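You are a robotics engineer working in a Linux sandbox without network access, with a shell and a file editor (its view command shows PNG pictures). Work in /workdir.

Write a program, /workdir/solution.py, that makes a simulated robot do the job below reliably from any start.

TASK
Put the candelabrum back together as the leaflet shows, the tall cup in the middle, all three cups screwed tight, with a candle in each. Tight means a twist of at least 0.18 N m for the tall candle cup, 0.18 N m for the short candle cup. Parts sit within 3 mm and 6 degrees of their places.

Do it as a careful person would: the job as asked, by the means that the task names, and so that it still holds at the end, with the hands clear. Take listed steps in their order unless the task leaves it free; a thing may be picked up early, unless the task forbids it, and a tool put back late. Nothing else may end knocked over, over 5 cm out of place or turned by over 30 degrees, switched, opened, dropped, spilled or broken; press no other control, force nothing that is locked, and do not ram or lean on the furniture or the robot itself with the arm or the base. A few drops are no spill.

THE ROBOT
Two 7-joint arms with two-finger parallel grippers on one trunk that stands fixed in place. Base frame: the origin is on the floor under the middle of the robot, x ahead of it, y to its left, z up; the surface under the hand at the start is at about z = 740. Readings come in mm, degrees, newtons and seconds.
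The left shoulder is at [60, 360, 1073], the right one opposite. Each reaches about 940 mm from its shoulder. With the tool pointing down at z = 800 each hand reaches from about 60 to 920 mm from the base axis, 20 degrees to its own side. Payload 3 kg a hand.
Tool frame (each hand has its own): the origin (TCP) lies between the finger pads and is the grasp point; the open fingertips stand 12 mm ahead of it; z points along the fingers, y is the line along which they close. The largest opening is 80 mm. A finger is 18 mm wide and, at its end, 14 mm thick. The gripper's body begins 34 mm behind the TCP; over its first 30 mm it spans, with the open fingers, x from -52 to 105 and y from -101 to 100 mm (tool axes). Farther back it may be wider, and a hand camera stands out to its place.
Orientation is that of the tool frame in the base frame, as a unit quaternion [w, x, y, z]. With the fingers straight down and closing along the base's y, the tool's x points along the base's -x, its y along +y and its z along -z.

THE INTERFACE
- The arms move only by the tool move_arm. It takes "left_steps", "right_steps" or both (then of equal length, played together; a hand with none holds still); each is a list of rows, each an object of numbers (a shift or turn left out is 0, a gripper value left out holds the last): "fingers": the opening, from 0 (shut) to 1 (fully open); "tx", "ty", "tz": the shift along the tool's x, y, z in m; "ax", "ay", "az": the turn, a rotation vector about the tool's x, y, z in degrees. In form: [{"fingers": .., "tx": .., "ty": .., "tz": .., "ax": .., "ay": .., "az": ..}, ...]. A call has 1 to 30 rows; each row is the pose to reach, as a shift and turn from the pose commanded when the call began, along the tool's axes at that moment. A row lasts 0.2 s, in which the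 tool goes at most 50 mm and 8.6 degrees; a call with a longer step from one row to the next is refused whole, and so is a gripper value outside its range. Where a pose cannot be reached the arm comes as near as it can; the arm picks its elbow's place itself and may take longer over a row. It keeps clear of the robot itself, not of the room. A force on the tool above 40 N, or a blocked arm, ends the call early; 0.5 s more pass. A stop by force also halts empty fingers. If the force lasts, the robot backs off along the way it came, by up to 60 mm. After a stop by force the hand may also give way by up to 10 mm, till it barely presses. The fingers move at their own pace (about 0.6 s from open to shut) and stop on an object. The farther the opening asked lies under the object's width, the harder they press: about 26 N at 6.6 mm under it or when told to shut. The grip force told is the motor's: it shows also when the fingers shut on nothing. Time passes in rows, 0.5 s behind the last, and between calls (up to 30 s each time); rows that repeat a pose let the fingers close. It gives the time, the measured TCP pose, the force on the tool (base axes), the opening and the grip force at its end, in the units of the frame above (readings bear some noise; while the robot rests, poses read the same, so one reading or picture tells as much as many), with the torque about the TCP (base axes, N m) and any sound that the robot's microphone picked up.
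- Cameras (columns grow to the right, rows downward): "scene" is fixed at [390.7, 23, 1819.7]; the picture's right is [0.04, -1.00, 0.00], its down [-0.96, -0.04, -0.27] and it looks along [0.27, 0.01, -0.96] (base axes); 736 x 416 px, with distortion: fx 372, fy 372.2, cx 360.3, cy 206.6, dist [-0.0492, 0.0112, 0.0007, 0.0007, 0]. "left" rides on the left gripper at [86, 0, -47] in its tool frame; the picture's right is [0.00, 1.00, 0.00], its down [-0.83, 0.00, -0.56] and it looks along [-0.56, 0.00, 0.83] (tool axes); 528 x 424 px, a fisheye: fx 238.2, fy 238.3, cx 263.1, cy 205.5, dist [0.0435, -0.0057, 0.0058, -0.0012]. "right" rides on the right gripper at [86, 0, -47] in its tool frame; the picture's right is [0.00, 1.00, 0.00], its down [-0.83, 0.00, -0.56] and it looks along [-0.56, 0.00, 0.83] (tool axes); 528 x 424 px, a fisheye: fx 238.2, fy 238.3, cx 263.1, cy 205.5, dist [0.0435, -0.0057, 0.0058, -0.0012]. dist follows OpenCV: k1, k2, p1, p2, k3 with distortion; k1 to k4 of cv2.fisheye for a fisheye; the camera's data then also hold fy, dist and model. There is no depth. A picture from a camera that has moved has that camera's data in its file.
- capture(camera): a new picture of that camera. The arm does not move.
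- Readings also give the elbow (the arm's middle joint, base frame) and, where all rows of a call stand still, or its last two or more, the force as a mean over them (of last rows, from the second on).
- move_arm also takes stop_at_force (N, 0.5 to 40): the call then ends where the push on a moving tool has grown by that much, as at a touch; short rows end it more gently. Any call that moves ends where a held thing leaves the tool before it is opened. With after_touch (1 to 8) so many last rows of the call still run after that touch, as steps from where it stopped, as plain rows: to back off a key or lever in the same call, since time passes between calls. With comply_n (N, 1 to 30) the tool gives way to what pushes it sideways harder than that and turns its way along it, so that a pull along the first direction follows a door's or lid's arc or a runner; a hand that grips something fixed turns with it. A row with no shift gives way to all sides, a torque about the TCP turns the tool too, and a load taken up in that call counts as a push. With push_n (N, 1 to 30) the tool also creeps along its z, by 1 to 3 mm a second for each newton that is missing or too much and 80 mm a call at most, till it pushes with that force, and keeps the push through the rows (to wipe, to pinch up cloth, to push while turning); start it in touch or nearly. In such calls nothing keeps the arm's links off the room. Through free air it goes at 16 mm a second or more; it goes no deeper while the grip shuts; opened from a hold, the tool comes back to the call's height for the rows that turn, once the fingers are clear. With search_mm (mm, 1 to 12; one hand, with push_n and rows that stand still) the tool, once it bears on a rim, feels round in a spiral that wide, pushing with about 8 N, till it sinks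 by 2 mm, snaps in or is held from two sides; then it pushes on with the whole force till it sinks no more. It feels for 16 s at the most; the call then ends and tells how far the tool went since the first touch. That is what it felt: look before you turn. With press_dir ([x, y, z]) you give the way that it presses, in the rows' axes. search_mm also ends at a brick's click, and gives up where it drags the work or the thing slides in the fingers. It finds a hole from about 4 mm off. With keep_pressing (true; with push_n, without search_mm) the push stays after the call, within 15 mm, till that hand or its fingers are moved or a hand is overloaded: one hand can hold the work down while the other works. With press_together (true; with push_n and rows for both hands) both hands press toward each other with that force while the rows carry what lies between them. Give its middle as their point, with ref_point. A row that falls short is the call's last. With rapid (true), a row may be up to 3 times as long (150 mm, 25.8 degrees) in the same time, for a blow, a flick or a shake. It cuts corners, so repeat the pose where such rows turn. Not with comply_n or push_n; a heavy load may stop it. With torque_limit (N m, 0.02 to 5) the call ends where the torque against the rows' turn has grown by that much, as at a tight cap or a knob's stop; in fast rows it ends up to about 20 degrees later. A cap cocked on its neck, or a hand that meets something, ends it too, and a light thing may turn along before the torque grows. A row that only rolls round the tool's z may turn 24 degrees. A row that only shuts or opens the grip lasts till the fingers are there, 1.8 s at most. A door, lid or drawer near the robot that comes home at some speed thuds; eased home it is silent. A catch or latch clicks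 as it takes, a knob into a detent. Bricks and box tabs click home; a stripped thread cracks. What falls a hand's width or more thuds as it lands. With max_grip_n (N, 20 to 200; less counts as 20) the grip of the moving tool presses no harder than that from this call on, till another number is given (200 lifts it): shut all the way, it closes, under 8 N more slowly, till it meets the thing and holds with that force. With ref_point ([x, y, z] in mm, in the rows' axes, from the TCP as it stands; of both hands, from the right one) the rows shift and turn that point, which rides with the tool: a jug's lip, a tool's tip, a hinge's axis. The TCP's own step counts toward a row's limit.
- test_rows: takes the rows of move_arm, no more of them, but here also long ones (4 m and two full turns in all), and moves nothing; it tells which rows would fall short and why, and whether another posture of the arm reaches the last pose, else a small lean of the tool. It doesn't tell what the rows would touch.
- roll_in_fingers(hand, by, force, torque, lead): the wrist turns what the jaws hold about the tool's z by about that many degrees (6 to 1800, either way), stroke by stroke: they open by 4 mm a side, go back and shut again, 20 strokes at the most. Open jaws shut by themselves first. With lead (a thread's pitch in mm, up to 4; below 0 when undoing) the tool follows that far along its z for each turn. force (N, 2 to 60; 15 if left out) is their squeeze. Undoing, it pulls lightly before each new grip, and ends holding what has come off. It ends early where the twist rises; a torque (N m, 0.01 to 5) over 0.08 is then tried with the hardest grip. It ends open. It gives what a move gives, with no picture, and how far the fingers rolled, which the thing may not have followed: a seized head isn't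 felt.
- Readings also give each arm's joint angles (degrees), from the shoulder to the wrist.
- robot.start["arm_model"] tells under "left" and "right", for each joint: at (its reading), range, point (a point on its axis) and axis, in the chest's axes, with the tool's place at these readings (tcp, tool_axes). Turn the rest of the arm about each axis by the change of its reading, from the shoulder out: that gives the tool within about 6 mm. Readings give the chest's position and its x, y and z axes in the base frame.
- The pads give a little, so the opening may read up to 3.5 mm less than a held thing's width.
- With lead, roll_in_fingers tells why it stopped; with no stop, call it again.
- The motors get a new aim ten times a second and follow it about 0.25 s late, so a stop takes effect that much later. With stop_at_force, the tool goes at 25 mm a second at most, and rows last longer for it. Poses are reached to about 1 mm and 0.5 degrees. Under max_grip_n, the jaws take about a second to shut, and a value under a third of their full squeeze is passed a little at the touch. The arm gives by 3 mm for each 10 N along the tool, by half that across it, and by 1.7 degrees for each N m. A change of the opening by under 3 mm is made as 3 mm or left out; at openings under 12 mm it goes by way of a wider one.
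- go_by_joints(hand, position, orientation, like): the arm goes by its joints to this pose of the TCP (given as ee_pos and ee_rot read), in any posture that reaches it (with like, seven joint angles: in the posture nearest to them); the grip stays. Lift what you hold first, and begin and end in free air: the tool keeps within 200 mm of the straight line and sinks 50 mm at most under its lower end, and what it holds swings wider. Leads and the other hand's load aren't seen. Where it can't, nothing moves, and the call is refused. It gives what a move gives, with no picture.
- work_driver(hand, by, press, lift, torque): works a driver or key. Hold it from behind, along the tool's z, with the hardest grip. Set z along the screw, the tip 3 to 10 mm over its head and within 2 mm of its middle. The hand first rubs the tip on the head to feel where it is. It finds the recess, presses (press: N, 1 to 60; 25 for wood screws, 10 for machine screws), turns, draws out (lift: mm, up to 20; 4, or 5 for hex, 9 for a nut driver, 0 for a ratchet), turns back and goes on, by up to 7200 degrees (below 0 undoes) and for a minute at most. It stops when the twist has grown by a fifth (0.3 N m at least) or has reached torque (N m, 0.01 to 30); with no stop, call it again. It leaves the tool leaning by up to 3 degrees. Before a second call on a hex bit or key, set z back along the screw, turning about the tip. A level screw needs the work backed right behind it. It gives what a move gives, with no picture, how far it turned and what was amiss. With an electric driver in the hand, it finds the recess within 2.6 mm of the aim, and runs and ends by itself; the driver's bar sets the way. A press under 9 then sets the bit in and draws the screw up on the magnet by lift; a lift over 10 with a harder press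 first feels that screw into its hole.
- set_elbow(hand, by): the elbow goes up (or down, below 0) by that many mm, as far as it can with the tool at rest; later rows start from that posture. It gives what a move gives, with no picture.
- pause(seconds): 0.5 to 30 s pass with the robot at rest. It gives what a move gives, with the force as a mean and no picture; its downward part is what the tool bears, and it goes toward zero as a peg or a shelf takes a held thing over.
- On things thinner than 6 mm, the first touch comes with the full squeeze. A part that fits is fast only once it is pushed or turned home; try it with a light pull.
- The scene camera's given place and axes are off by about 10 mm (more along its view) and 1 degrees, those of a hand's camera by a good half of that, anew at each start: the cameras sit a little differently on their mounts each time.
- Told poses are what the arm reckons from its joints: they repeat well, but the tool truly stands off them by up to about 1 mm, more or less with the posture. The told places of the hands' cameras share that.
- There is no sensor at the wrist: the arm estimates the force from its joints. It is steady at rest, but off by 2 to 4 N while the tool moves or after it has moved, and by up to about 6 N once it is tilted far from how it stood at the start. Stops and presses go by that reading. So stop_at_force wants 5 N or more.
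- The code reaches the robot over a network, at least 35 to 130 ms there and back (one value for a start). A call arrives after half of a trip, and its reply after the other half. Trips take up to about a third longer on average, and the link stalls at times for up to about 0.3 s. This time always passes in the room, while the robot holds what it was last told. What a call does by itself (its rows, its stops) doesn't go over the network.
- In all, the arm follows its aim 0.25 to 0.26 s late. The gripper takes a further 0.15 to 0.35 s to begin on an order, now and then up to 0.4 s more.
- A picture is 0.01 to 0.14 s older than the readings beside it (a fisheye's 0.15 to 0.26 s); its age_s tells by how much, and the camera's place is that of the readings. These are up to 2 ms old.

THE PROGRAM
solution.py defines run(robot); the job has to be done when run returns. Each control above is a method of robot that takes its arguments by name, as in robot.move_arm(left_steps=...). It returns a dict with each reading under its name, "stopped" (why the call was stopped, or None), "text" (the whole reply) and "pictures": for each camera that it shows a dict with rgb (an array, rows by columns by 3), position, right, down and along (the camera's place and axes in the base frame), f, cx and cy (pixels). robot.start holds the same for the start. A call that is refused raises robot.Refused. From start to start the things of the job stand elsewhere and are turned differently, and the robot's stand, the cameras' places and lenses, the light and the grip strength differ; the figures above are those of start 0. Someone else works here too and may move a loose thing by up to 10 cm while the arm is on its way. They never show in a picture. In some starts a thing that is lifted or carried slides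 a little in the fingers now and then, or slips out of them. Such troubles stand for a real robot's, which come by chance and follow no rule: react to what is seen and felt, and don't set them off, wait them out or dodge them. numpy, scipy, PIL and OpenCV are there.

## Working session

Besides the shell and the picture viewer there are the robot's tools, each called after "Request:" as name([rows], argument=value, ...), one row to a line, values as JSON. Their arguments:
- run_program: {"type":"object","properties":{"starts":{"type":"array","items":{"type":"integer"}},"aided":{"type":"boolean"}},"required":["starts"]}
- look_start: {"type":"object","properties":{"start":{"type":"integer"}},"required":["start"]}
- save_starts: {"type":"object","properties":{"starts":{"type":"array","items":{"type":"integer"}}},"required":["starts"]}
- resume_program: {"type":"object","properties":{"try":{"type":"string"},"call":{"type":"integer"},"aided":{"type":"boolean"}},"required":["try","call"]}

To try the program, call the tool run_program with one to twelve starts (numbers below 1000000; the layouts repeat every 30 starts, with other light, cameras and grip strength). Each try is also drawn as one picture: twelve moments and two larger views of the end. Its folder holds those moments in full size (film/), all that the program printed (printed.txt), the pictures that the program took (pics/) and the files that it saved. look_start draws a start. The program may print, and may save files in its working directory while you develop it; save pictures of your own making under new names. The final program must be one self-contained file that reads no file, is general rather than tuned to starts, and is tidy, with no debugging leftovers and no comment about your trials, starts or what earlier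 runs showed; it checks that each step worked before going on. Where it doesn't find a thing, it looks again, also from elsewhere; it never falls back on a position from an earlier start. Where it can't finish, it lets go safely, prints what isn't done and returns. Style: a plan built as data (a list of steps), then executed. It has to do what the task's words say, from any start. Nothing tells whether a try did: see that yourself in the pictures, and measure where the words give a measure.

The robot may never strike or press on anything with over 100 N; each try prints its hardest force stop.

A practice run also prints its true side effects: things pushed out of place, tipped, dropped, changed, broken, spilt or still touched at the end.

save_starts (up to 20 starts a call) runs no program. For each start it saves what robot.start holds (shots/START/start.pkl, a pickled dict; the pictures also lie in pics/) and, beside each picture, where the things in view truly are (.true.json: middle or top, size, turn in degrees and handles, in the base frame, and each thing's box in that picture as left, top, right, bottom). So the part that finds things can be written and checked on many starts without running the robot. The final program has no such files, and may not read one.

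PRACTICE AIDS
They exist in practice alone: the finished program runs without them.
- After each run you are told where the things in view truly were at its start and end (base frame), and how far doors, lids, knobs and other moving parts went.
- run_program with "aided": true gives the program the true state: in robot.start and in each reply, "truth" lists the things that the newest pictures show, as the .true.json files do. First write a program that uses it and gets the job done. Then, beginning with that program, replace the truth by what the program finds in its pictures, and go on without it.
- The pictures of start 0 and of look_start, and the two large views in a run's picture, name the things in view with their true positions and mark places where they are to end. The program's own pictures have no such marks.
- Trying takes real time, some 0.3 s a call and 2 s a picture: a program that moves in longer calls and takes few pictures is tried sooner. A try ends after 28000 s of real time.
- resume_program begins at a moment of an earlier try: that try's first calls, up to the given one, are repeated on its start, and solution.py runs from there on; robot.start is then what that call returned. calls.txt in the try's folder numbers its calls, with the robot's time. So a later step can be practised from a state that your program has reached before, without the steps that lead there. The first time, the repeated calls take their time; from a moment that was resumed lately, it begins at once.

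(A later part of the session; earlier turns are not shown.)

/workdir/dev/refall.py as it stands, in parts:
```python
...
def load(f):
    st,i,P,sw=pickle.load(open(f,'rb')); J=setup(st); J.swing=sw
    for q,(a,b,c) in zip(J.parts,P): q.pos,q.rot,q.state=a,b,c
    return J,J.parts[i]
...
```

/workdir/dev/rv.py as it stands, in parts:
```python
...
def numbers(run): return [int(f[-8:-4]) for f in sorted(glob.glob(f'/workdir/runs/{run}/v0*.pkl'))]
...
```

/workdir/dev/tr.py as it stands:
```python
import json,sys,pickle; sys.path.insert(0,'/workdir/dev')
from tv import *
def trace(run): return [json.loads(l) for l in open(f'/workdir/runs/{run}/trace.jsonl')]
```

```bash
cd /workdir && cat src/i_worker.py
```

```text
# ---------------------------------------------------------------- handling the parts

HOVER = 40.0                    # how far over a post a part waits while the camera takes aim
WORKING_REACH = 765.0           # the farthest from a shoulder that the rod can be worked on
TIGHT = 0.18                    # N m
LEAD = 1.25                     # of the threads


def first(ways, purpose):
    for way in ways:
        return way
    raise Stuck(f"no hand has room {purpose}")


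class Worker(Lookout):
    """Picks the parts up, puts them down or onto the candelabrum, and screws the cups tight."""

    def __init__(self, robot):
        super().__init__(robot)
        self.wanted = None          # the part for which others are being moved aside
        self.rolled = {}            # how far each cup has been turned

    def main_hand(self):
        return min(self.hands, key=lambda hand: apart(hand.arm.shoulder, self.base.pos))

    def grasps(self, part, obstacles=None, sets=None):
        """(hand, pose) for the grasps that have room, the best first; of so many sets at most."""
        own = (part, self.rod) if part is self.base else (part,)
        obstacles = self.standing() if obstacles is None else obstacles
        obstacles = [other for other in obstacles if other not in own]
        tight = []
        for poses in islice(grasp_sets(part, self.hard_pressed), sets):
            for hand in (self.main_hand(), self.other(self.main_hand())):
                opening = opening_for(hold_of(part, poses[0]))
                roomy = self.easy(hand, poses, hover_over(part), opening, obstacles, target=part)
                for pose, gap in islice(roomy, 1):
                    if gap > 5:
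                        yield hand, pose
                    else:
                        tight.append((gap, hand, pose))
        for _, hand, pose in sorted(tight, key=lambda entry: -entry[0]):
            yield hand, pose

    def sight(self, hand, part, pose, opening):
        """Goes to the pose and takes a picture of the part."""
        self.travel(hand, pose, opening)
        view = self.look(hand)
        if not part.tumbled:
            note_sighting(view, part, self.hiding(view, part))
        return view

    def pick(self, hand, part, grasp):
        """Takes hold of the part; the camera checks its place twice on the way down."""
        kind, opening = part.kind, opening_for(hold_of(part, grasp))
        hover = raised(grasp, hover_over(part))
        high = hand.arm.within_reach(raised(hover, max(0.0, TABLE + 215 - hover[2])))
        if self.clearance(hand, high[None], opening, self.standing())[0] > 5:
            with suppress(NoWay):
                self.sight(hand, part, high, opening)
        view = self.sight(hand, part, hover, opening)
        calibrate(hand.eye)
        self.examine(part, view)
        if part is self.base:
            self.aim(hand, MIDDLE, hover)
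        poses = np.vstack(list(grasp_sets(part, self.hard_pressed)))
        grasp = poses[np.abs(poses - grasp).sum(1).argmin()]
        hand.go(raised(grasp, hover_over(part) - 15), pace=20.0)
        if hand.lower(grasp, 10, pace=12.0) > 3:
            raise Upset(f"the fingers met something beside the {kind.name}")
        hold = hold_of(part, hand.pose)
        hand.grip(0)
        if not (width_of(hold) if by_ends(hold) else kind.width) - 3 <= hand.opening <= width_of(hold) + 3:
            hand.grip(max(opening, hand.opening + SPARE))
            part.state = "lost"
            raise Upset(f"the fingers didn't shut on the {kind.name}")
        hand.held, hand.hold, part.state = part, hold, "held"

    def free_spots(self, hand, part):
        """Places on the bare table, clear of the other parts and the candelabrum, the handiest first."""
        spots = np.mgrid[400:840:20, -280:500:20, TABLE:TABLE + 1].reshape(3, -1).T
        size = np.linalg.norm(part.kind.points[:, :2], axis=1).max()
        gaps = np.minimum(distance_to([c for other in self.standing(part) for c in columns(other)], spots),
                          self.room.lookup(self.room.edge, spots)) - size
        to_rod, to_giver, to_taker = (np.linalg.norm((spots - point)[:, :2], axis=1) for point in (
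            self.base.pos, hand.arm.shoulder, self.main_hand().arm.shoulder))
        cost = (np.abs(to_giver - 480).clip(120) + np.abs(to_taker - 520).clip(150) + 0.2 * to_rod
                - 2 * gaps.clip(0, 70))
        cost[(gaps < 18) | (to_rod < 170 + size)] = np.inf
        if self.wanted not in (None, part):
            goal = self.wanted.middle
            shoulder = min((each.arm.shoulder for each in self.hands), key=lambda at: apart(at, goal))
            lane = goal + np.outer((0, 100, 200), heading(yaw_of(shoulder - goal)))
            cost[distance_to([(x, y, 150 + size, np.inf) for x, y, _ in lane], spots) == 0] = np.inf
        for _ in range(30):
            if np.isfinite(cost.min()):
                spot = spots[cost.argmin()]
                cost[np.linalg.norm(spots - spot, axis=1) < 45] = np.inf
                yield spot

    def resting_pose(self, hand, part, hold):
        """A pose that sets the part where it's easy to take again, now or beside the finished candelabrum."""
        others = self.standing(part)
        later = others + [self.seated(FINISHED, MIDDLE, 0.0)]
        spots = list(self.free_spots(hand, part))
        for pitch in resting_pitches(part, hold):
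            for spot in spots:
                poses = np.array([set_down_at(hold, spot, yaw, pitch) for yaw in YAWS[::2]])
                for pose, gap in self.easy(hand, poses, 30.0, opening_for(hold), others, hold=hold):
                    there = settled(hold.riding(pose[:3], tool_axes(pose)))
                    if gap > 3 and any(taker is self.main_hand() or not there.stands
                                       for taker, _ in self.grasps(there, later, sets=1)):
                        return pose
                    if there.stands and not part.kind.extra:
                        break
        return None

    def put_down(self, hand):
        """Sets the held part on a free spot."""
        pose = self.resting_pose(hand, hand.held, hand.hold)
        if pose is None:
            raise Upset(f"there is no free spot for the {hand.held.kind.name}")
        spot = hand.hold.riding(pose[:3], tool_axes(pose)).middle
        self.travel(hand, raised(pose, 30))
        self.check_hold(hand, self.look(hand))
        pitches = [pitch for pitch in resting_pitches(hand.held, hand.hold) if abs(pitch - pose[4]) < 20]
        pitch = min(pitches, key=lambda pitch: abs(pitch - pose[4]), default=pose[4])
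        pose = set_down_at(hand.hold, spot, pose[3], pitch)
        hand.go(raised(pose, 9), pace=15.0)
        for _ in range(3):
            if hand.lower(raised(pose, -2.5), 5, pace=3.0) < 5.5:
                break
        part = hand.release()
        self.put(part, settled(part))
        part.tumbled = not part.stands
        hand.go(raised(hand.pose, hover_over(part)), pace=20.0)

    def carry_base(self, hand, goal):
        """Carries the held base to the goal, just over the parts on the way, and has it looked for there."""
        way = [resting(BASE, spot) for spot in np.linspace(self.base.pos, goal, 10)]
        lift = 18 + max([0] + [part.span[1] - TABLE for part in self.which("loose")
                               if any(gap_between(part, passing) < 5 for passing in way)])
        start = hand.pose
        end = start + np.r_[(goal - self.base.pos)[:2], 0, 0, 0]
        hand.go(raised(start, lift), pace=5.0)
        hand.go(raised(end, lift), raised(end, 14), pace=10.0)
        hand.lower(raised(end, -1), 8, pace=2.5)
        self.put(self.base, resting(BASE, hand.release().pos))
        self.base.state = "lost"
        hand.go(raised(hand.pose, hover_over(self.base)), pace=20.0)

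    def approach(self, hand, hold, step, obstacles=None):
        """The pose that holds the part right on top of its post, if the hand has room to put it on."""
        if abs(upright_pitch(hold)) > 30:
            return None
        obstacles = [part for part in obstacles or self.standing()
                     if part.kind is ARM or apart(part.pos, self.post(step.post)) > 5]
        depth = min(step.entry - step.seat - 4, 22.0)
        foot = self.post(step.post) + (step.entry - depth) * UP
        yaws = self.swing + np.arange(-360, 361, 15)
        if step.kind is ARM:
            yaws = self.swing + HALF_TURNS - yaw_of(tool_axes(held_at(hold, foot, 0.0)) @ hold.rot[:, 0])
        poses = np.array([held_at(hold, foot, yaw) for yaw in yaws])
        for pose, _ in self.easy(hand, poses, depth + HOVER, opening_for(hold), obstacles):
            return raised(pose, depth)
        return None

    def mount(self, hand, step, entry):
        """Takes aim, threads the held part onto its post and lets go of it; returns the part."""
        part, top = hand.held, self.aim(hand, step.post, raised(entry, HOVER))
        entry = held_at(hand.hold, top, entry[3])
        hand.go(raised(entry, 25), raised(entry, 6), pace=20.0)
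        try:
            self.thread(hand, step, entry)
            hand.release()
        except Dropped:
            hand.grip(step.kind.width + SPARE)
        self.seats[part], self.rolled[part] = (step.post, step.seat), 0.0
        self.arrange()
        hand.move(raised(entry, HOVER), pace=25.0)
        return part

    def thread(self, hand, step, entry):
        """Lowers the part to its seat, or till the rod nears the palm; feels its way where it catches."""
        depths = np.arange(step.entry - step.seat + 1.0, 0.0, -1.0)
        gaps = self.clearance(hand, np.array([raised(entry, -depth) for depth in depths]), 80.0, [self.rod])
        goal = raised(entry, -depths[(gaps > -2).argmax()])
        stalls = 0
        for _ in range(5):
            if hand.lower(goal, 6) < 3.5:
                return
            before = hand.pos[2]
            hand.rows([{}] * 3, push_n=6, search_mm=3, press_dir=(-UP @ hand.rot).tolist())
            if hand.pos[2] < goal[2] + 3.5:
                return
            stalls += hand.pos[2] > before - 1.5
            if stalls > 1:
                break
            goal[:2] = hand.pos[:2]
        raise Upset(f"the {step.kind.name} doesn't go onto its post")

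    def over(self, spot, parts, yaws=YAWS, **others):
        """(hand, pose) for the fingers straight down at this spot; the nearer hand comes first."""
        for hand in sorted(self.hands, key=lambda each: apart(each.pos, spot)):
            for pose, _ in self.easy(hand, np.array([(*spot, yaw, 0.0) for yaw in yaws]), HOVER,
                                     TALL_CUP.width + SPARE, parts, **others):
                yield hand, pose

    def cup_grasps(self, step, parts):
        """(hand, pose) for the grasps from which the step's cup can be screwed down."""
        rim = self.post(step.post) + (step.seat + step.kind.height) * UP
        beside = [part for part in parts if apart(part.pos, rim) > 5 or part.kind is ARM]
        if self.room.distance(rim + 40 * UP) > 120:
            yield from self.over(rim - 9 * UP, beside, sweep=(-23, -46))

    def tighten(self, step):
        """Takes the cup on this post from straight above and screws it down till it's tight; returns it.

        The strokes that spin it swing the palm all round, so the fingers take only the rim for them.
        They start with the wrist wound up, which keeps the elbow from swinging out.
        """
        cup, opening = self.topmost(step.post), step.kind.width + SPARE
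        hand, deep = first(self.cup_grasps(step, self.standing()), f"to turn the {cup.kind.name}")
        for _ in range(6):
            high = hand.arm.wound_up(raised(deep, 6.5 + cup.pos[2] - TABLE - step.seat))
            self.travel(hand, raised(high, HOVER), opening)
            hand.take_posture(hand.arm.solve(hand.pose[None])[0][0])
            high[:2] = self.aim(hand, step.post, raised(high, HOVER))[:2]
            hand.go(raised(high, 22), pace=20.0)
            if hand.lower(high, 10, pace=12.0) > 3:
                raise Upset(f"the fingers met something beside the {step.kind.name}")
            seated = self.run_down(hand, cup, step)
            deep[:2] = high[:2] = hand.pos[:2]
            if seated:
                hand.go(np.r_[high[:3], deep[3:]], deep, pace=8.0, opening=opening)
                twist = self.twist(hand, opening)
                hand.go(deep)
                if twist > TIGHT:
                    hand.move(raised(deep, 10 + HOVER), pace=25.0)
                    return cup
        raise Upset(f"the {step.kind.name} doesn't come tight")

    def run_down(self, hand, cup, step):
        """Spins the cup for two turns at most; tells whether it should be down on its seat."""
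        stop = hand.call("roll_in_fingers", hand=hand.name, by=720, force=25, torque=0.25, lead=LEAD)
        if stop and "twist" not in stop:
            raise Upset(f"the {step.kind.name} can't be turned: {stop}")
        self.rolled[cup] += hand.reading["fingers rolled"]
        to_go = max(0.0, 4.0 - LEAD * self.rolled[cup] / 360)
        self.seats[cup] = step.post, step.seat + to_go
        self.arrange()
        return bool(stop) or not to_go

    def twist(self, hand, opening):
        """Turns the cup on in small steps with a firm grip; tells the twist that it takes then."""
        idle = np.mean([hand.roll(1.0) for _ in range(6)])
        hand.grip(0, max_grip_n=32)
        felt = [hand.roll(4.0) - idle for _ in range(5)]
        while len(felt) < 10 and np.mean(felt[-4:]) < TIGHT + 0.06:
            felt.append(hand.roll(4.0) - idle)
        hand.grip(opening, max_grip_n=200)
        return np.mean(felt[-4:])

    def confirm(self, step):
        """Looks whether the step's part sits at its place; if it doesn't seem to, also from elsewhere."""
        part, yaws = step.part, YAWS
        spot = self.post(step.post) + (50 + max(step.entry, step.seat + step.kind.height)) * UP
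        hand = min(self.hands, key=lambda each: apart(each.pos, spot))
        for again in (False, True):
            if again or np.linalg.norm(hand.pos - spot) > 45:
                outlook = spot + 30 * again * UP
                hand, pose = first(self.over(outlook, self.standing(), yaws), "over the candelabrum")
                self.travel(hand, pose)
            if self.is_seated(part, self.look(hand)):
                return
            yaws = YAWS[np.abs(wrap(YAWS - hand.pose[3])) > 40]
        del self.seats[part]
        part.state, part.tumbled, step.part = "lost", True, None
        raise Upset(f"the {step.kind.name} isn't at its place")
```

```bash
cd /workdir && cat src/j_plan.py
```

```text
# ---------------------------------------------------------------- the plan

@dataclass(eq=False)
class Step:
    action: str                 # put or tighten
    kind: Kind
    post: int
    seat: float                 # the height of the part's foot over the table afterwards
    entry: float = 179.0        # the height of what it goes onto or into
    part: Part = None           # the one that it has been done with

    def __str__(self):
        return f"{self.action} the {self.kind.name} ({'middle' if self.post == MIDDLE else 'side'})"


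PLAN = [
    Step("put", BELL, MIDDLE, 35.0),
    Step("put", STEM, MIDDLE, 55.0),
    Step("put", BALL, MIDDLE, 95.0),
    Step("put", COLLAR, MIDDLE, 123.0),
    Step("put", ARM, MIDDLE, 133.0),
    Step("put", SPOOL, MIDDLE, 145.0),
    Step("put", PAN, MIDDLE, 163.0),
    Step("put", TALL_CUP, MIDDLE, 171.0),
    Step("tighten", TALL_CUP, MIDDLE, 166.5),
    Step("put", PAN, ONE_SIDE, 145.0, 160.0),
    Step("put", PAN, OTHER_SIDE, 145.0, 160.0),
    Step("put", SHORT_CUP, OTHER_SIDE, 152.5, 160.0),
    Step("tighten", SHORT_CUP, OTHER_SIDE, 148.5),
    Step("put", SHORT_CUP, ONE_SIDE, 152.5, 160.0),
    Step("tighten", SHORT_CUP, ONE_SIDE, 148.5),
    Step("put", CANDLE, ONE_SIDE, 166.3, 184.5),
    Step("put", CANDLE, OTHER_SIDE, 166.3, 184.5),
    Step("put", CANDLE, MIDDLE, 193.3, 211.5),
]
TRIES = 14                      # for each step; handing a part on or moving one aside counts, too


class Job(Worker):
    """Works the plan off."""

    def __init__(self, robot):
        super().__init__(robot)
        self.to_do = [replace(step) for step in PLAN]

    def work(self):
        self.persist(self.survey)
        while self.to_do:
            self.persist(lambda: self.advance(self.to_do[0]))
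            self.to_do.pop(0)

    def persist(self, task):
        """Repeats the task till it's through; it returns False while it isn't."""
        self.hard_pressed = False
        for _ in range(TRIES):
            try:
                if task() is not False:
                    return
            except Upset as upset:
                if isinstance(upset, Stuck):
                    if self.hard_pressed:
                        raise Failed(upset) from upset
                    self.hard_pressed = True
                    for part in self.which("loose"):
                        part.state = "lost"
                print(f"Trying again: {upset}.")
                self.back_off()
        raise Failed("it went wrong too often")

    def busy_hand(self):
        return max(self.hands, key=lambda hand: (bool(hand.held), apart(hand.pos, PARKED[hand.name])))

    def back_off(self):
        hand = self.busy_hand()
        if hand.pos[2] < TABLE + 260:
            with suppress(Upset):
                hand.go(hand.arm.within_reach(raised(hand.pose, 55)), pace=20.0)

    def advance(self, step):
        """Does the step, or the next thing that it needs; tells whether it's done."""
        self.find_lost(self.busy_hand())
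        step.part = step.part or (self.tighten(step) if step.action == "tighten" else self.bring(step))
        if step.part:
            self.confirm(step)
        return step.part is not None

    def bring(self, step):
        """Puts a part onto its post and returns it; returns None if it had to move something first."""
        hand = self.busy_hand()
        if not hand.held:
            if self.cross_arm().state != "fitted" and self.make_room(step):
                return None
            hand = self.fetch(step)
        entry = self.approach(hand, hand.hold, step) if hand.held.kind is step.kind else None
        return self.put_down(hand) if entry is None else self.mount(hand, step, entry)

    def fetch(self, step):
        """Picks up a part for the step: if it can, so that it can go straight to its post."""
        parts = sorted((part for part in self.which("loose") if part.kind is step.kind),
                       key=lambda part: apart(part.pos, self.base.pos))
        self.wanted = None
        for part in parts:
            for hand, grasp in self.grasps(part):
                if self.approach(hand, hold_of(part, grasp), step) is not None:
                    self.pick(hand, part, grasp)
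                    return hand
        return self.pick_to_move(self.handiest(parts))

    def pick_to_move(self, part, waiting=()):
        """Picks up the part to put it elsewhere, or else a neighbour that keeps the hands from it."""
        for hand, grasp in self.moving_grasps(part):
            self.pick(hand, part, grasp)
            return hand
        blockers = self.blockers(part, waiting) if len(waiting) < 2 else []
        if not blockers:
            raise Stuck(f"no hand can get at the {part.kind.name}")
        self.wanted = part
        return self.pick_to_move(self.handiest(blockers), (*waiting, part))

    def handiest(self, parts):
        """The first of these parts that a hand can get at, if there is one."""
        return min(parts, key=lambda part: not any(self.grasps(part)))

    def moving_grasps(self, part):
        """The grasps from which a hand can set the part elsewhere."""
        for hand, grasp in self.grasps(part):
            if self.resting_pose(hand, part, hold_of(part, grasp)) is not None:
                yield hand, grasp

    def blockers(self, part, waiting):
        """As few neighbours as will let a hand at the part once they are gone."""
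        everything = self.parts
        gone = sorted((other for other in self.which("loose") if other not in (self.base, part, *waiting)
                       and gap_between(other, part) < 300), key=lambda other: -gap_between(other, part))
        for stays in [None, *gone]:
            self.parts = [other for other in everything if other not in gone or other is stays]
            free = any(self.moving_grasps(part))
            self.parts = everything
            if free:
                gone = [other for other in gone if other is not stays]
            elif stays is None:
                return []
        return gone

    def make_room(self, step):
        """Moves the base if it stands badly, or a part that the cross arm would shut in; tells if it did."""
        self.wanted = None
        if not self.suits(self.base.pos):
            self.move_base()
            return True
        shut_in = self.choose_swing() if step.kind is ARM else None
        if shut_in:
            self.put_down(self.pick_to_move(shut_in[0]))
        return bool(shut_in)

    def swings(self):
        """Tries directions for the cross arm; for each that suits all steps, yields the finished stack."""
        hand = self.main_hand()
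        across = yaw_of(self.base.pos - hand.arm.shoulder) + 90 * hand.arm.inward
        for by in (0, 15, -15, 30, -30, 45, -45, 60, -60, 75, -75, 90):
            self.swing, built = across + by, self.which("fitted")
            for step in self.to_do:
                model = resting(step.kind, (0, 0))
                holds = [hold_of(model, grasp_poses(model, 0, pitch, step.kind.grip)[0])
                         for pitch in ((0, 12) if step.kind is CANDLE else (0,))]
                if step.action == "tighten":
                    if not any(self.cup_grasps(step, built)):
                        break
                    built.pop()
                elif all(self.approach(hand, hold, step, built) is None for hold in holds):
                    break
                built.append(self.seated(step.kind, step.post, step.seat))
            else:
                yield built

    def choose_swing(self):
        """Sets the direction of the cross arm that shuts in the fewest parts, and returns these."""
        near = [part for part in self.which("loose")
                if part.kind not in (BASE, ARM) and apart(part.pos, self.base.pos) < 330]
        options = []
        for built in self.swings():
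            shut_in = [part for part in near if not any(self.grasps(part, [self.base, *built[:-1]]))]
            options.append((shut_in, self.swing))
            if not shut_in:
                break
        shut_in, self.swing = min(options, key=lambda option: len(option[0]))
        return shut_in

    def suits(self, spot):
        """Whether all can be put together with the base at this spot."""
        home = self.base.pos
        self.base.pos = spot
        self.arrange()
        site = [self.base, *self.which("fitted")]
        suits = (apart(spot, self.main_hand().arm.shoulder) < WORKING_REACH
                 and all(any(self.grasps(part, site)) or not any(self.grasps(part, []))
                         for part in self.which("loose") if part is not self.base
                         and apart(part.pos, spot) < 330 and gap_between(part, self.base) > 0)
                 and any(self.swings()))
        self.base.pos = home
        self.arrange()
        return suits

    def move_base(self):
        """Carries the base to the nearest spot that suits, or first takes a part away from there."""
        others = [part for part in self.which("loose") if part is not self.base]
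        spots = self.base.pos + np.mgrid[-240:241:15, -240:241:15, 0:1].reshape(3, -1).T
        reach = np.linalg.norm((spots - self.main_hand().arm.shoulder)[:, :2], axis=1)
        spots = spots[(self.room.lookup(self.room.edge, spots) > 85) & (reach < WORKING_REACH - 8)]
        in_the_way = np.array([distance_to(columns(part), spots) < 88 for part in others])
        cost = np.linalg.norm(spots - self.base.pos, axis=1) + 90 * in_the_way.sum(0)
        for _ in range(30):
            best = cost.argmin()
            if self.suits(spots[best].copy()):
                break
            cost[np.linalg.norm(spots - spots[best], axis=1) < 25] = np.inf
        else:
            raise Stuck("there is no place to work on the base")
        if in_the_way[:, best].any():
            self.wanted = resting(BASE, spots[best])
            self.put_down(self.pick_to_move(others[in_the_way[:, best].argmax()]))
            return
        for hand, grasp in self.grasps(self.base):
            ends = np.array([raised(grasp + np.r_[by[:2], 0, 0, 0], lift) for lift in (0, 95)
                             for by in (np.zeros(3), spots[best] - self.base.pos)])
            if self.clearance(hand, ends, BASE.width + SPARE, others).min() > 1:
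                self.pick(hand, self.base, grasp)
                self.carry_base(hand, spots[best])
                return
        raise Stuck("the base is out of reach")

    def stand_back(self):
        """Puts down what a hand still holds, and takes both hands away."""
        for hand in sorted(self.hands, key=lambda each: each is not self.busy_hand()):
            for _ in range(3):
                try:
                    if hand.held:
                        self.put_down(hand)
                    self.travel(hand, PARKED[hand.name])
                    break
                except Upset:
                    self.back_off()


def run(robot):
    job = Job(robot)
    try:
        job.work()
        print("The candelabrum is put together.")
    except Failed as failure:
        print(f"Gave up: {failure}. Not done: " + "; ".join(map(str, job.to_do)) + ".")
    finally:
        job.stand_back()
```

```bash
cd /workdir && cat dev/rv.py; cat dev/run_spy.py; cat dev/spy.py; cat dev/c5.py; cat dev/rem.py; cat dev/c8.py; cat dev/dry.sh
```

```text
# recorded runs: views with the program's state
import sys; sys.path.insert(0,'/workdir/dev')
from tr import *
np.set_printoptions(precision=2,suppress=True,linewidth=170)
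S=src()
K={k.name:k for k in (*S.INVENTORY,S.ROD)}; K['dinner candle']=S.CANDLE
def numbers(run): return [int(f[-8:-4]) for f in sorted(glob.glob(f'/workdir/runs/{run}/v0*.pkl'))]
def rec(run,n,eyes=None):
    v=pickle.load(open(f'/workdir/runs/{run}/v{n:04d}.pkl','rb')); s=pickle.load(open(f'/workdir/runs/{run}/s{n:04d}.pkl','rb'))
    if eyes: eye=eyes[v['hand']]
    else: eye=S.Eye(); eye.fix=s['fix']; eye.tint=s['tint']
    R=qmat(v['rot']); P=np.array(v['pos']); load=None
    if s['hold']: load=S.Part(K[s['hold'][0]],P+R@s['hold'][1],R@s['hold'][2],'held')
    V=S.View(eye,v['pic'],P,R,v['opening'],load); V.truth=v['truth']; V.state=s; V.n=n; V.hand=v['hand']
    V.parts=[S.Part(K[a],b,c,d) for a,b,c,d in s['parts']]
    return V
def img(V,parts=(),z=1.5,flip=True):
    im=cv2.resize(np.ascontiguousarray(V.rgb[...,::-1]).astype(np.uint8),None,fx=z,fy=z,interpolation=cv2.INTER_CUBIC)
    for p in parts:
        for q in V.project(S.outline(V,p)[0]): cv2.circle(im,tuple(((q+0.5)*z*16-8).astype(int).tolist()),10,(0,255,0),-1,cv2.LINE_AA,4)
    im=np.ascontiguousarray(im[::-1,::-1]); cv2.putText(im,str(V.n),(4,14),0,0.5,(0,255,255),1); return im


def _log(*a):
    with open('log.txt','a') as o: print(f"[{_SPY.n} t={_SPY.last['t']:.0f}]",*a,file=o)
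def _d(x):
    if isinstance(x,Part): return f"{x.kind.name}@{np.round(x.pos,1).tolist()}"
    if isinstance(x,Hand): return x.name
    if isinstance(x,np.ndarray): return str(np.round(x,1).tolist())
    if isinstance(x,View): return 'view'
    if isinstance(x,tuple): return '('+' '.join(map(_d,x))+')'
    if isinstance(x,float): return f'{x:.2f}'
    return str(x)[:60]
def _wrap(cls,name,before=True):
    f=getattr(cls,name)
    def g(s,*a,**k):
        if before: _log(name,*map(_d,a))
        try: r=f(s,*a,**k)
        except Exception as e:
            _log('  !!',name,type(e).__name__,e); raise
        if not before: _log('  ',name,*map(_d,a),'->',_d(r))
        return r
    setattr(cls,name,g)
for _n in ('pick','put_down','carry_base','mount','tighten','move_base'): _wrap(Job,_n)
for _n in ('find_post','is_seated','twist','run_down','follow_swing'): _wrap(Job,_n,False)
_wrap(Hand,'lower',False)
_put=Job.put
def _put2(s,part,seen):
    if part.state=='lost' or apart(part.middle,seen.middle)>1.5: _log('   put',part.state,_d(part),'->',_d(seen),np.round(seen.rot[:,2],2))
    _put(s,part,seen)
Job.put=_put2
_ch=Job.check_hold
def _ch2(s,hand,view):
    a=hand.hold; _ch(s,hand,view)
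    if hand.hold is not a: _log('   hold changed',_d(a),_d(hand.hold),np.round(turn_of(hand.hold.rot@a.rot.T),1))
Job.check_hold=_ch2
_look=Hand.look
def _look2(s):
    v=_look(s); J=_JOB[0]
    pickle.dump({'fix':s.eye.fix,'tint':s.eye.tint,'parts':[(p.kind.name,p.pos,p.rot,p.state) for p in J.parts],'swing':J.swing,
                 'hold':s.held and (s.held.kind.name,s.hold.pos,s.hold.rot)},open(f's{_SPY.n:04d}.pkl','wb'))
    return v
Hand.look=_look2
_JOB=[]
_init=Job.__init__
def _init2(s,r): _init(s,r); _JOB.append(s)
Job.__init__=_init2
_survey=Job.survey
def _survey2(s):
    _survey(s); pickle.dump(dict(s.room.__dict__),open('room.pkl','wb')); _log('surveyed',np.round(s.left.eye.fix,2),np.round(s.right.eye.fix,2))
Job.survey=_survey2
_run=run
def run(robot):
    global _SPY
    _SPY=Spy(robot)
    try: _run(_SPY)
    except Exception:
        import traceback; print(traceback.format_exc()[-1200:])
    print('calls',_SPY.n,'t',_SPY.last['t'],'real',round(time.time()-_SPY.T))
import pickle, json, os, sys, time
class Spy:
    """dev only: logs every call and keeps the pictures"""
    def __init__(s,robot):
        s.r=robot; s.start=robot.start; s.Refused=robot.Refused; s.n=0; s.last=dict(robot.start); s.T=time.time()
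        if 'arm_model' in robot.start: pickle.dump({k:v for k,v in robot.start.items() if k!='pictures'},open('start.pkl','wb'))
    def __getattr__(s,name):
        def f(**kw):
            r=getattr(s.r,name)(**kw); s.n+=1; s.last.update(r)
            rec={k:v for k,v in r.items() if k not in('pictures','text','arm_model','chest position','chest axes')}
            rec['text']=[l for l in r['text'].split('\n') if not l.startswith(('left','right','chest','t:','stops so','truth'))][:4]
            rec.update(n=s.n,call=name,real=round(time.time()-s.T),kw={k:(v if not k.endswith('steps') else [len(v),v[-1]]) for k,v in kw.items()})
            with open('trace.jsonl','a') as o: o.write(json.dumps(rec,default=lambda x:np.asarray(x).tolist())+'\n')
            if name=='capture' and kw['camera']!='scene':
                h=kw['camera']
                pickle.dump({'pic':r['pictures'][h],'hand':h,'pos':s.last[h+'_ee_pos'],'rot':s.last[h+'_ee_rot'],'opening':s.last[h+'_gripper_width'],'truth':r.get('truth')},open(f'v{s.n:04d}.pkl','wb'))
            return r
        return f
# replays look/aim/is_seated on recorded views, with the true swing disturbed
import sys; sys.path.insert(0,'/workdir/dev')
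from rv import *
import re
class R: pass
def job_at(run,V):
    r=R(); r.start=pickle.load(open(f'/workdir/runs/{run}/start.pkl','rb')); J=S.Job(r)
    J.room=S.Room.__new__(S.Room); J.room.__dict__.update(pickle.load(open(f'/workdir/runs/{run}/room.pkl','rb')))
    J.swing=V.state['swing']
    for p,q in zip(J.parts,V.parts): p.pos,p.rot,p.state,p.moves=q.pos,q.rot,q.state,1
    for p in sorted(J.parts[:-1],key=lambda p:p.pos[2]):
        if p.state=='fitted': J.seats[p]=(int(round((p.pos-J.base.pos)@S.heading(J.swing)/85)),p.pos[2]-740)
    h=getattr(J,V.hand); h.eye=V.eye; h.look=lambda:V
    return J,h
if __name__=='__main__':
  for run in sys.argv[1:]:
    log=open(f'/workdir/runs/{run}/log.txt').read()
    for n in numbers(run)[12:]:
        V=rec(run,n); J,h=job_at(run,V); t={t['name']:t for t in V.truth}; out=''
        if J.which('lost'): continue
        if J.cross_arm().state=='fitted' and 'cross arm' in t:
            J.swing+=S.wrap(2*(t['cross arm']['yaw']-J.swing))/2; J.swing+=[0,4,-5,12,-25][n%5]; J.arrange()
            e0=S.wrap(2*(t['cross arm']['yaw']-J.swing))/2
        t0=time.time()
        try: J.look(h)
        except S.Upset as e: out+=f' [{e}]'
        if J.cross_arm().state=='fitted' and 'cross arm' in t: out+=f" swing err {e0:.0f}->{S.wrap(2*(t['cross arm']['yaw']-J.swing))/2:.1f} d={S.apart(J.base.pos,V.pose()[0]):.0f}"
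        m=re.search(rf'\[{n} t=\d+\]    aim view (-?\d)',log)
        if m:
            try: a=J.find_post(V,int(m[1])); out+=f' aim{m[1]} {a}'
            except S.Upset as e: out+=f' AIM {e}'
        m=re.search(rf'\[{n} t=\d+\]    is_seated ([a-z ]+)@(\[.*\])',log)
        if m:
            p=min((p for p in J.which('fitted') if p.kind.name==m[1]),key=lambda p:np.linalg.norm(p.pos-eval(m[2])))
            lo=S.replace(p); res=[J.is_seated(p,V)]; p.pos=p.pos-9*S.UP; res.append(J.is_seated(p,V)); out+=f' seated {m[1]} {[bool(x) for x in res]}'
        if out: print(run[-2:],n,f'{time.time()-t0:.1f}s',out,flush=True)
import sys; sys.path.insert(0,'/workdir/dev')
import glob
from refall import *
def real(run,n,name,at):
    import rv, c5
    c5.S=S; rv.S=S; rv.K={k.name:k for k in (*S.INVENTORY,S.ROD)}
    V=rv.rec(run,n); J,h=c5.job_at(run,V); J.st=0
    for p in J.which('lost'): p.state='loose'
    return J,min((p for p in J.which('loose') if name in p.kind.name),key=lambda p:S.apart(p.pos,at))
def fine(J,p,obst,offs=(0,),pitches=range(-68,45,4),step=5):
    best=(-200,)
    for h in J.hands:
        for pitch in pitches:
            if not p.stands: return best
            yaws=np.arange(-270,271,step)
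            if p.kind is S.ARM: yaws=(S.yaw_of(p.rot[:,0])+np.add.outer(S.HALF_TURNS,np.arange(-45,46,5))).ravel()
            g0=S.grasp_poses(p,0,pitch,p.kind.grip)[0]; d=g0[:3]-p.pos
            for off in offs:
                P=np.array([np.r_[p.pos+S.turn(y*S.UP)@(d+(off,0,0)),y,pitch] for y in yaws])
                g=J.clearance(h,P,p.kind.width+12,obst,target=p); k=g>max(best[0],-30)
                if not k.any(): continue
                for l in (16,S.hover_over(p)): g[k]=np.minimum(g[k],J.clearance(h,S.raised(P[k],l),p.kind.width+12,obst,target=p))
                if g.max()>best[0]: best=(round(g.max(),1),h.name[0],int(P[g.argmax(),3]),pitch,off)
    return best
def cases():
    yield '129',real('026_start129',139,'spool',(527,517))
    import rv
    yield '76',real('025_start76',rv.numbers('025_start76')[-1],'pan',(766,71))
    for f in sorted(glob.glob('/workdir/out/shut/*.pkl')): yield f[18:-4],load(f)
if __name__=='__main__':
  k=int(sys.argv[1])
  for i,(name,(J,p)) in enumerate(cases()):
    if i%2!=k: continue
    site=[J.base,*J.which('fitted')]
    a=fine(J,p,site); b=fine(J,p,site,(-4,4))
    c=fine(J,p,[q for q in site if S.apart(q.pos,J.base.pos)<5 and q.kind is not S.ARM]); d=fine(J,p,[])
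    print(name,p.kind.name[:6],p.middle[:2].round(),'base',J.base.pos[:2].round(),len(site),'fine',a,'off',b,'noarm',c[0],'bare',d,flush=True)
# after a batch: stops, elbows while rolling, twists
import json,glob,sys,re,numpy as np
for f in sorted(glob.glob(f'/workdir/runs/{sys.argv[1]}*/trace.jsonl')):
    R=[json.loads(l) for l in open(f)]; log=open(f.replace('trace.jsonl','log.txt')).read()
    print(f.split('/')[3],'twists',re.findall(r'twist \w+ [\d.]+ -> ([-\d.]+)',log),'rolls',[(r['kw']['hand'][0],round(r[r['kw']['hand']+'_elbow'][1]),round(r['fingers rolled'])) for r in R if r['call']=='roll_in_fingers'])
    for r in R:
        s=r.get('stopped')
        if s and not any(k in s for k in('as much as was asked','sank and bears','twist at the wrist rose')): print('    ',r['n'],r['call'],s[:150])
#!/bin/bash
# usage: dry.sh starts...  (two processes)
export OMP_NUM_THREADS=1; cd /workdir
printf '%s\n' "$@" | xargs -P2 -I{} sh -c 'timeout 400 python dev/fake.py {} > out/dry_{}.txt 2>&1 || echo "{} TIMEOUT/ERR" >> out/dry_{}.txt'
for s in "$@"; do uniq -c out/dry_$s.txt | sed 's/^ *1 //' | cut -c1-260 | tail -${N:-7}; done
```

```bash
cd /workdir && cat dev/fake.py; ls runs | tail -30; cat runs/027_start147/printed.txt | head -40; cat runs/027_start76/printed.txt | head -40
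```

```text
# kinematic dry run of the planner
import sys; sys.path.insert(0,'/workdir/dev')
from tv import *
import os
S=src()
np.set_printoptions(precision=1,suppress=True)
def quat(R): return np.roll(Rotation.from_matrix(R).as_quat(),1).tolist()
class Fake:
    class Refused(Exception): pass
    def __init__(s,st):
        s.start=pickle.load(open(f'/workdir/shots/{st}/start.pkl','rb')); s.t=0; s.n=0; s.resets=0; s.worst=(99,); s.J=None
        s.arm={h:S.Arm(h,s.start) for h in S.HANDS}; s.q={h:np.array(s.start[h+'_joint angles']) for h in S.HANDS}
        s.p={h:np.array(s.start[h+'_ee_pos']) for h in S.HANDS}; s.R={h:qmat(s.start[h+'_ee_rot']) for h in S.HANDS}; s.w={h:80. for h in S.HANDS}
    def reply(s,stop=None):
        s.n+=1; r={'stopped':stop,'t':s.t}
        for h in S.HANDS: r[h+'_ft_torque']=[0,0,0.3*(s.w[h]<35)]
        for h in S.HANDS: r.update({h+'_ee_pos':s.p[h].tolist(),h+'_ee_rot':quat(s.R[h]),h+'_joint angles':s.q[h].tolist(),h+'_gripper_width':s.w[h]})
        return r
    def move_arm(s,left_steps=None,right_steps=None,**kw):
        h='left' if left_steps else 'right'; rows=left_steps or right_steps; assert len(rows)<=30
        p0,R0=s.p[h],s.R[h]; s.t+=0.5; A=s.arm[h]; hand=getattr(s.J,h)
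        for r in rows:
            p=p0+R0@np.array([r.get(k,0) for k in('tx','ty','tz')])*1000; R=R0@S.turn([r.get(k,0) for k in('ax','ay','az')])
            d=np.linalg.norm(p-s.p[h]); assert d<=50 and np.linalg.norm(S.turn_of(R.T@s.R[h]))<8.6
            s.t+=max(0.2,d/25 if 'stop_at_force' in kw else 0); s.p[h],s.R[h]=p,R
            yaw=S.yaw_of(np.cross(R[:,1],S.UP)); pose=np.r_[p,yaw,np.degrees(np.arctan2(R[:,2]@S.heading(yaw),-R[2,2]))]
            s.q[h]=A.follow(A.follow(s.q[h],pose),pose)
            lim=np.array(s.start['arm_model'][h]['range']); m=min((s.q[h]-lim[:,0]).min(),(lim[:,1]-s.q[h]).min())
            if m<0: print('   JOINT LIMIT',h,s.q[h],pose)
            if s.J.room:
                B=A.link_balls(s.q[h][None])[0]; pts,ax,_,_=A.chain(s.q[h][None])
                g=(np.minimum(s.J.room.distance(B[:,:3]),S.distance_to([c for q in s.J.standing() for c in S.columns(q)],B[:,:3]))-B[:,3])
                if g.min()<s.worst[0]: s.worst=(round(g.min()),int(g.argmin()),pose.round().tolist())
            if 'fingers' in r:
                s.w[h]=r['fingers']*80
                if r['fingers']==0:
                    s.t+=1; s.w[h]=S.width_of(S.hold_of(min(s.J.which('loose','fitted'),key=lambda q:min(np.linalg.norm(q.at((0,0,q.kind.grip))-p),np.linalg.norm(q.middle-p)+5)),pose))
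        return s.reply()
    def go_by_joints(s,hand,position,orientation,like): s.q[hand]=np.array(like); s.t+=1.5; s.resets+=1; return s.reply()
    def roll_in_fingers(s,**kw): s.t+=50; return {**s.reply(),'fingers rolled':720}
class Generic:
    wall=555.; edge=None
    def distance(s,p): return np.minimum(np.minimum(s.wall-p[...,1],0.9*(960-p[...,0]+0.42*(p[...,2]-740))),np.maximum(900-p[...,0],p[...,2]-775))
    def lookup(s,_,p): return np.minimum(np.minimum(s.wall-p[...,1],p[...,0]-335),np.minimum(p[...,1]+290,900-p[...,0]))
S.note_sighting=lambda *a:None; S.calibrate=lambda *a:None
class Dry(S.Job):
    def survey(s):
        for h in (s.right,s.left):
            for pose in S.outlooks(h): s.travel(h,pose)
        T=s.T
        for p in s.parts[:-1]:
            t=next(t for t in T if t.kind is p.kind); T.remove(t); s.put(p,t)
        f=f'/workdir/out/room{s.st}.pkl'
        if os.path.exists(f): s.room=S.Room.__new__(S.Room); s.room.__dict__.update(pickle.load(open(f,'rb')))
        else: s.room=Generic(); s.room.wall=max(555,max(p.pos[1]+60 for p in s.parts))
    def look(s,h): s.pics+=1
    def hiding(s,*a): pass
    def find_lost(s,h):
        for p in s.which('lost'): p.state='loose'
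    def examine(s,p,*a): pass
    def find_post(s,v,side): t=s.topmost(side); return t.at((0,0,t.kind.height))
    def check_hold(s,*a): pass
    def is_seated(s,*a): return True
    def pick(s,h,p,g): s.log.append(f"{h.name[0].upper()}:{p.kind.name.split()[0][:4]}"+(f"/{g[4]:.0f}" if abs(g[4])>1 else '')+'E'*int(S.by_ends(S.hold_of(p,g)))); super().pick(h,p,g)
    def carry_base(s,h,g): s.log.append(f"->{(g-s.base.pos)[:2]}"); super().carry_base(h,g)
    def put_down(s,h): p=h.held; super().put_down(h); s.log.append('v' if p.stands else '_')
def shake(J,seed):
    rng=np.random.default_rng(seed*100+J.st); f=f'/workdir/out/room{J.st}.pkl'; room=Generic()
    if os.path.exists(f): room=S.Room.__new__(S.Room); room.__dict__.update(pickle.load(open(f,'rb')))
    for p in [J.T[0],*rng.choice(J.T[1:],4,replace=False)]:
        for _ in range(50):
            q=S.replace(p,pos=p.pos+rng.uniform(40,100)*S.heading(rng.uniform(0,360)))
            if len(p.kind.tilts)>1 and rng.random()<0.5: q=S.resting(p.kind,q.pos,rng.uniform(0,360),rng.choice(p.kind.tilts))
            if all(S.gap_between(q,o)>15 for o in J.T if o is not p) and 380<q.pos[0]<860 and room.lookup(room.edge,q.at(q.kind.points)).min()>35: p.pos,p.rot=q.pos,q.rot; break
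def dry(st,seed=None):
    r=Fake(st); J=r.J=Dry(r); J.T=true_parts(S,truth(st)); J.st=st; J.log=[]; J.pics=0; t0=time.time()
    if seed is not None: shake(J,seed)
    try: J.work(); res='ok'
    except S.Failed as e: res=f'FAILED {e} at {J.to_do[0]}'
    J.stand_back()
    print(st,res,f't={r.t:.0f} calls={r.n} pics={J.pics} resets={r.resets} cpu={time.time()-t0:.0f} worst={r.worst} swing={J.swing:.0f}\n    ',' '.join(J.log),flush=True)
if __name__=='__main__':
    seed=int(os.environ['SEED']) if 'SEED' in os.environ else None
    for st in map(int,sys.argv[1:]): dry(st,seed)
021_start33
021_start37
021_start54
022_start63
022_start67
022_start71
022_start85
023_start67
024_start67
025_start62
025_start64
025_start65
025_start69
025_start76
025_start86
025_start87
025_start97
026_start100
026_start115
026_start124
026_start129
027_start129
027_start131
027_start134
027_start138
027_start141
027_start143
027_start147
027_start76
028_start76
Trying again: the bell foot slipped out of the fingers.
Trying again: the ruby glass ball slipped out of the fingers.
Trying again: the drip pan isn't where it was.
Trying again: the spool neck isn't at its place.
Gave up: can't find the spool neck. Not done: put the spool neck (middle); put the drip pan (middle); put the tall candle cup (middle); tighten the tall candle cup (middle); put the drip pan (side); put the drip pan (side); put the short candle cup (side); tighten the short candle cup (side); put the short candle cup (side); tighten the short candle cup (side); put the candle (side); put the candle (side); put the candle (middle).
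calls 217 t 448.1 real 869
Trying again: the spool neck slipped out of the fingers.
Trying again: the fingers didn't shut on the drip pan.
Trying again: no hand can get at the drip pan.
Gave up: no hand can get at the drip pan. Not done: put the drip pan (side); put the short candle cup (side); tighten the short candle cup (side); put the short candle cup (side); tighten the short candle cup (side); put the candle (side); put the candle (side); put the candle (middle).
calls 301 t 669.8 real 1556
```

```bash
cd /workdir && cat > dev/wl.py <<'EOF'
import sys; sys.path.insert(0,'/workdir/dev')
from rv import *
import os
for d in sorted(glob.glob('/workdir/runs/02[2-7]*')):
    run=d.split('/')[-1]; ns=numbers(run)
    if len(ns)<13: continue
    out=run
    for hand in ('right','left'):
        vs=[pickle.load(open(f'{d}/v{n:04d}.pkl','rb')) for n in ns]
        own=[v for v in vs[:12] if v['hand']==hand]; allv=[v for v in vs if v['hand']==hand]
        def lvl(vv,k): 
            r=np.concatenate([cv2.GaussianBlur(np.asarray(v['pic']['rgb'],np.float32)[...,0],(0,0),1.0).ravel() for v in vv]); return np.partition(r,-k)[-k]
        tab=np.median([np.median(np.asarray(v['pic']['rgb'])[60:200,150:380,0]) for v in own])
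        out+=f" | {hand[0]} surv {lvl(own,20):.0f} {lvl(own,200):.0f} all {lvl(allv,200):.0f} table {tab:.0f}"
    print(out,flush=True)
EOF
/tmp/py dev/wl.py
```

```text
022_start63 | r surv 255 255 all 255 table 133 | l surv 255 255 all 255 table 115
022_start67 | r surv 255 255 all 255 table 138 | l surv 254 252 all 255 table 102
022_start71 | r surv 255 255 all 255 table 146 | l surv 255 254 all 255 table 100
022_start85 | r surv 253 241 all 246 table 118 | l surv 255 252 all 254 table 93
025_start62 | r surv 214 209 all 222 table 109 | l surv 255 255 all 255 table 111
025_start64 | r surv 255 254 all 254 table 112 | l surv 255 255 all 255 table 103
025_start65 | r surv 255 255 all 255 table 130 | l surv 255 255 all 255 table 111
025_start69 | r surv 255 255 all 255 table 117 | l surv 255 255 all 255 table 112
025_start76 | r surv 255 255 all 255 table 110 | l surv 255 254 all 255 table 98
025_start86 | r surv 255 255 all 255 table 126 | l surv 244 243 all 248 table 92
025_start87 | r surv 255 255 all 255 table 146 | l surv 255 255 all 255 table 107
025_start97 | r surv 255 255 all 255 table 153 | l surv 255 255 all 255 table 104
026_start100 | r surv 255 255 all 255 table 119 | l surv 255 254 all 255 table 99
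026_start115 | r surv 255 255 all 255 table 135 | l surv 210 208 all 210 table 81
026_start124 | r surv 255 255 all 255 table 116 | l surv 255 255 all 255 table 102
026_start129 | r surv 255 255 all 255 table 129 | l surv 255 255 all 255 table 97
027_start129 | r surv 255 255 all 255 table 130 | l surv 255 255 all 255 table 98
027_start131 | r surv 255 255 all 255 table 123 | l surv 255 255 all 255 table 109
027_start134 | r surv 255 255 all 255 table 125 | l surv 255 254 all 255 table 96
027_start138 | r surv 254 248 all 250 table 116 | l surv 255 255 all 255 table 110
027_start141 | r surv 255 255 all 255 table 134 | l surv 255 255 all 255 table 111
027_start143 | r surv 255 255 all 255 table 130 | l surv 255 254 all 255 table 103
027_start147 | r surv 255 254 all 255 table 110 | l surv 209 206 all 210 table 80
027_start76 | r surv 255 255 all 255 table 109 | l surv 255 254 all 255 table 99
```

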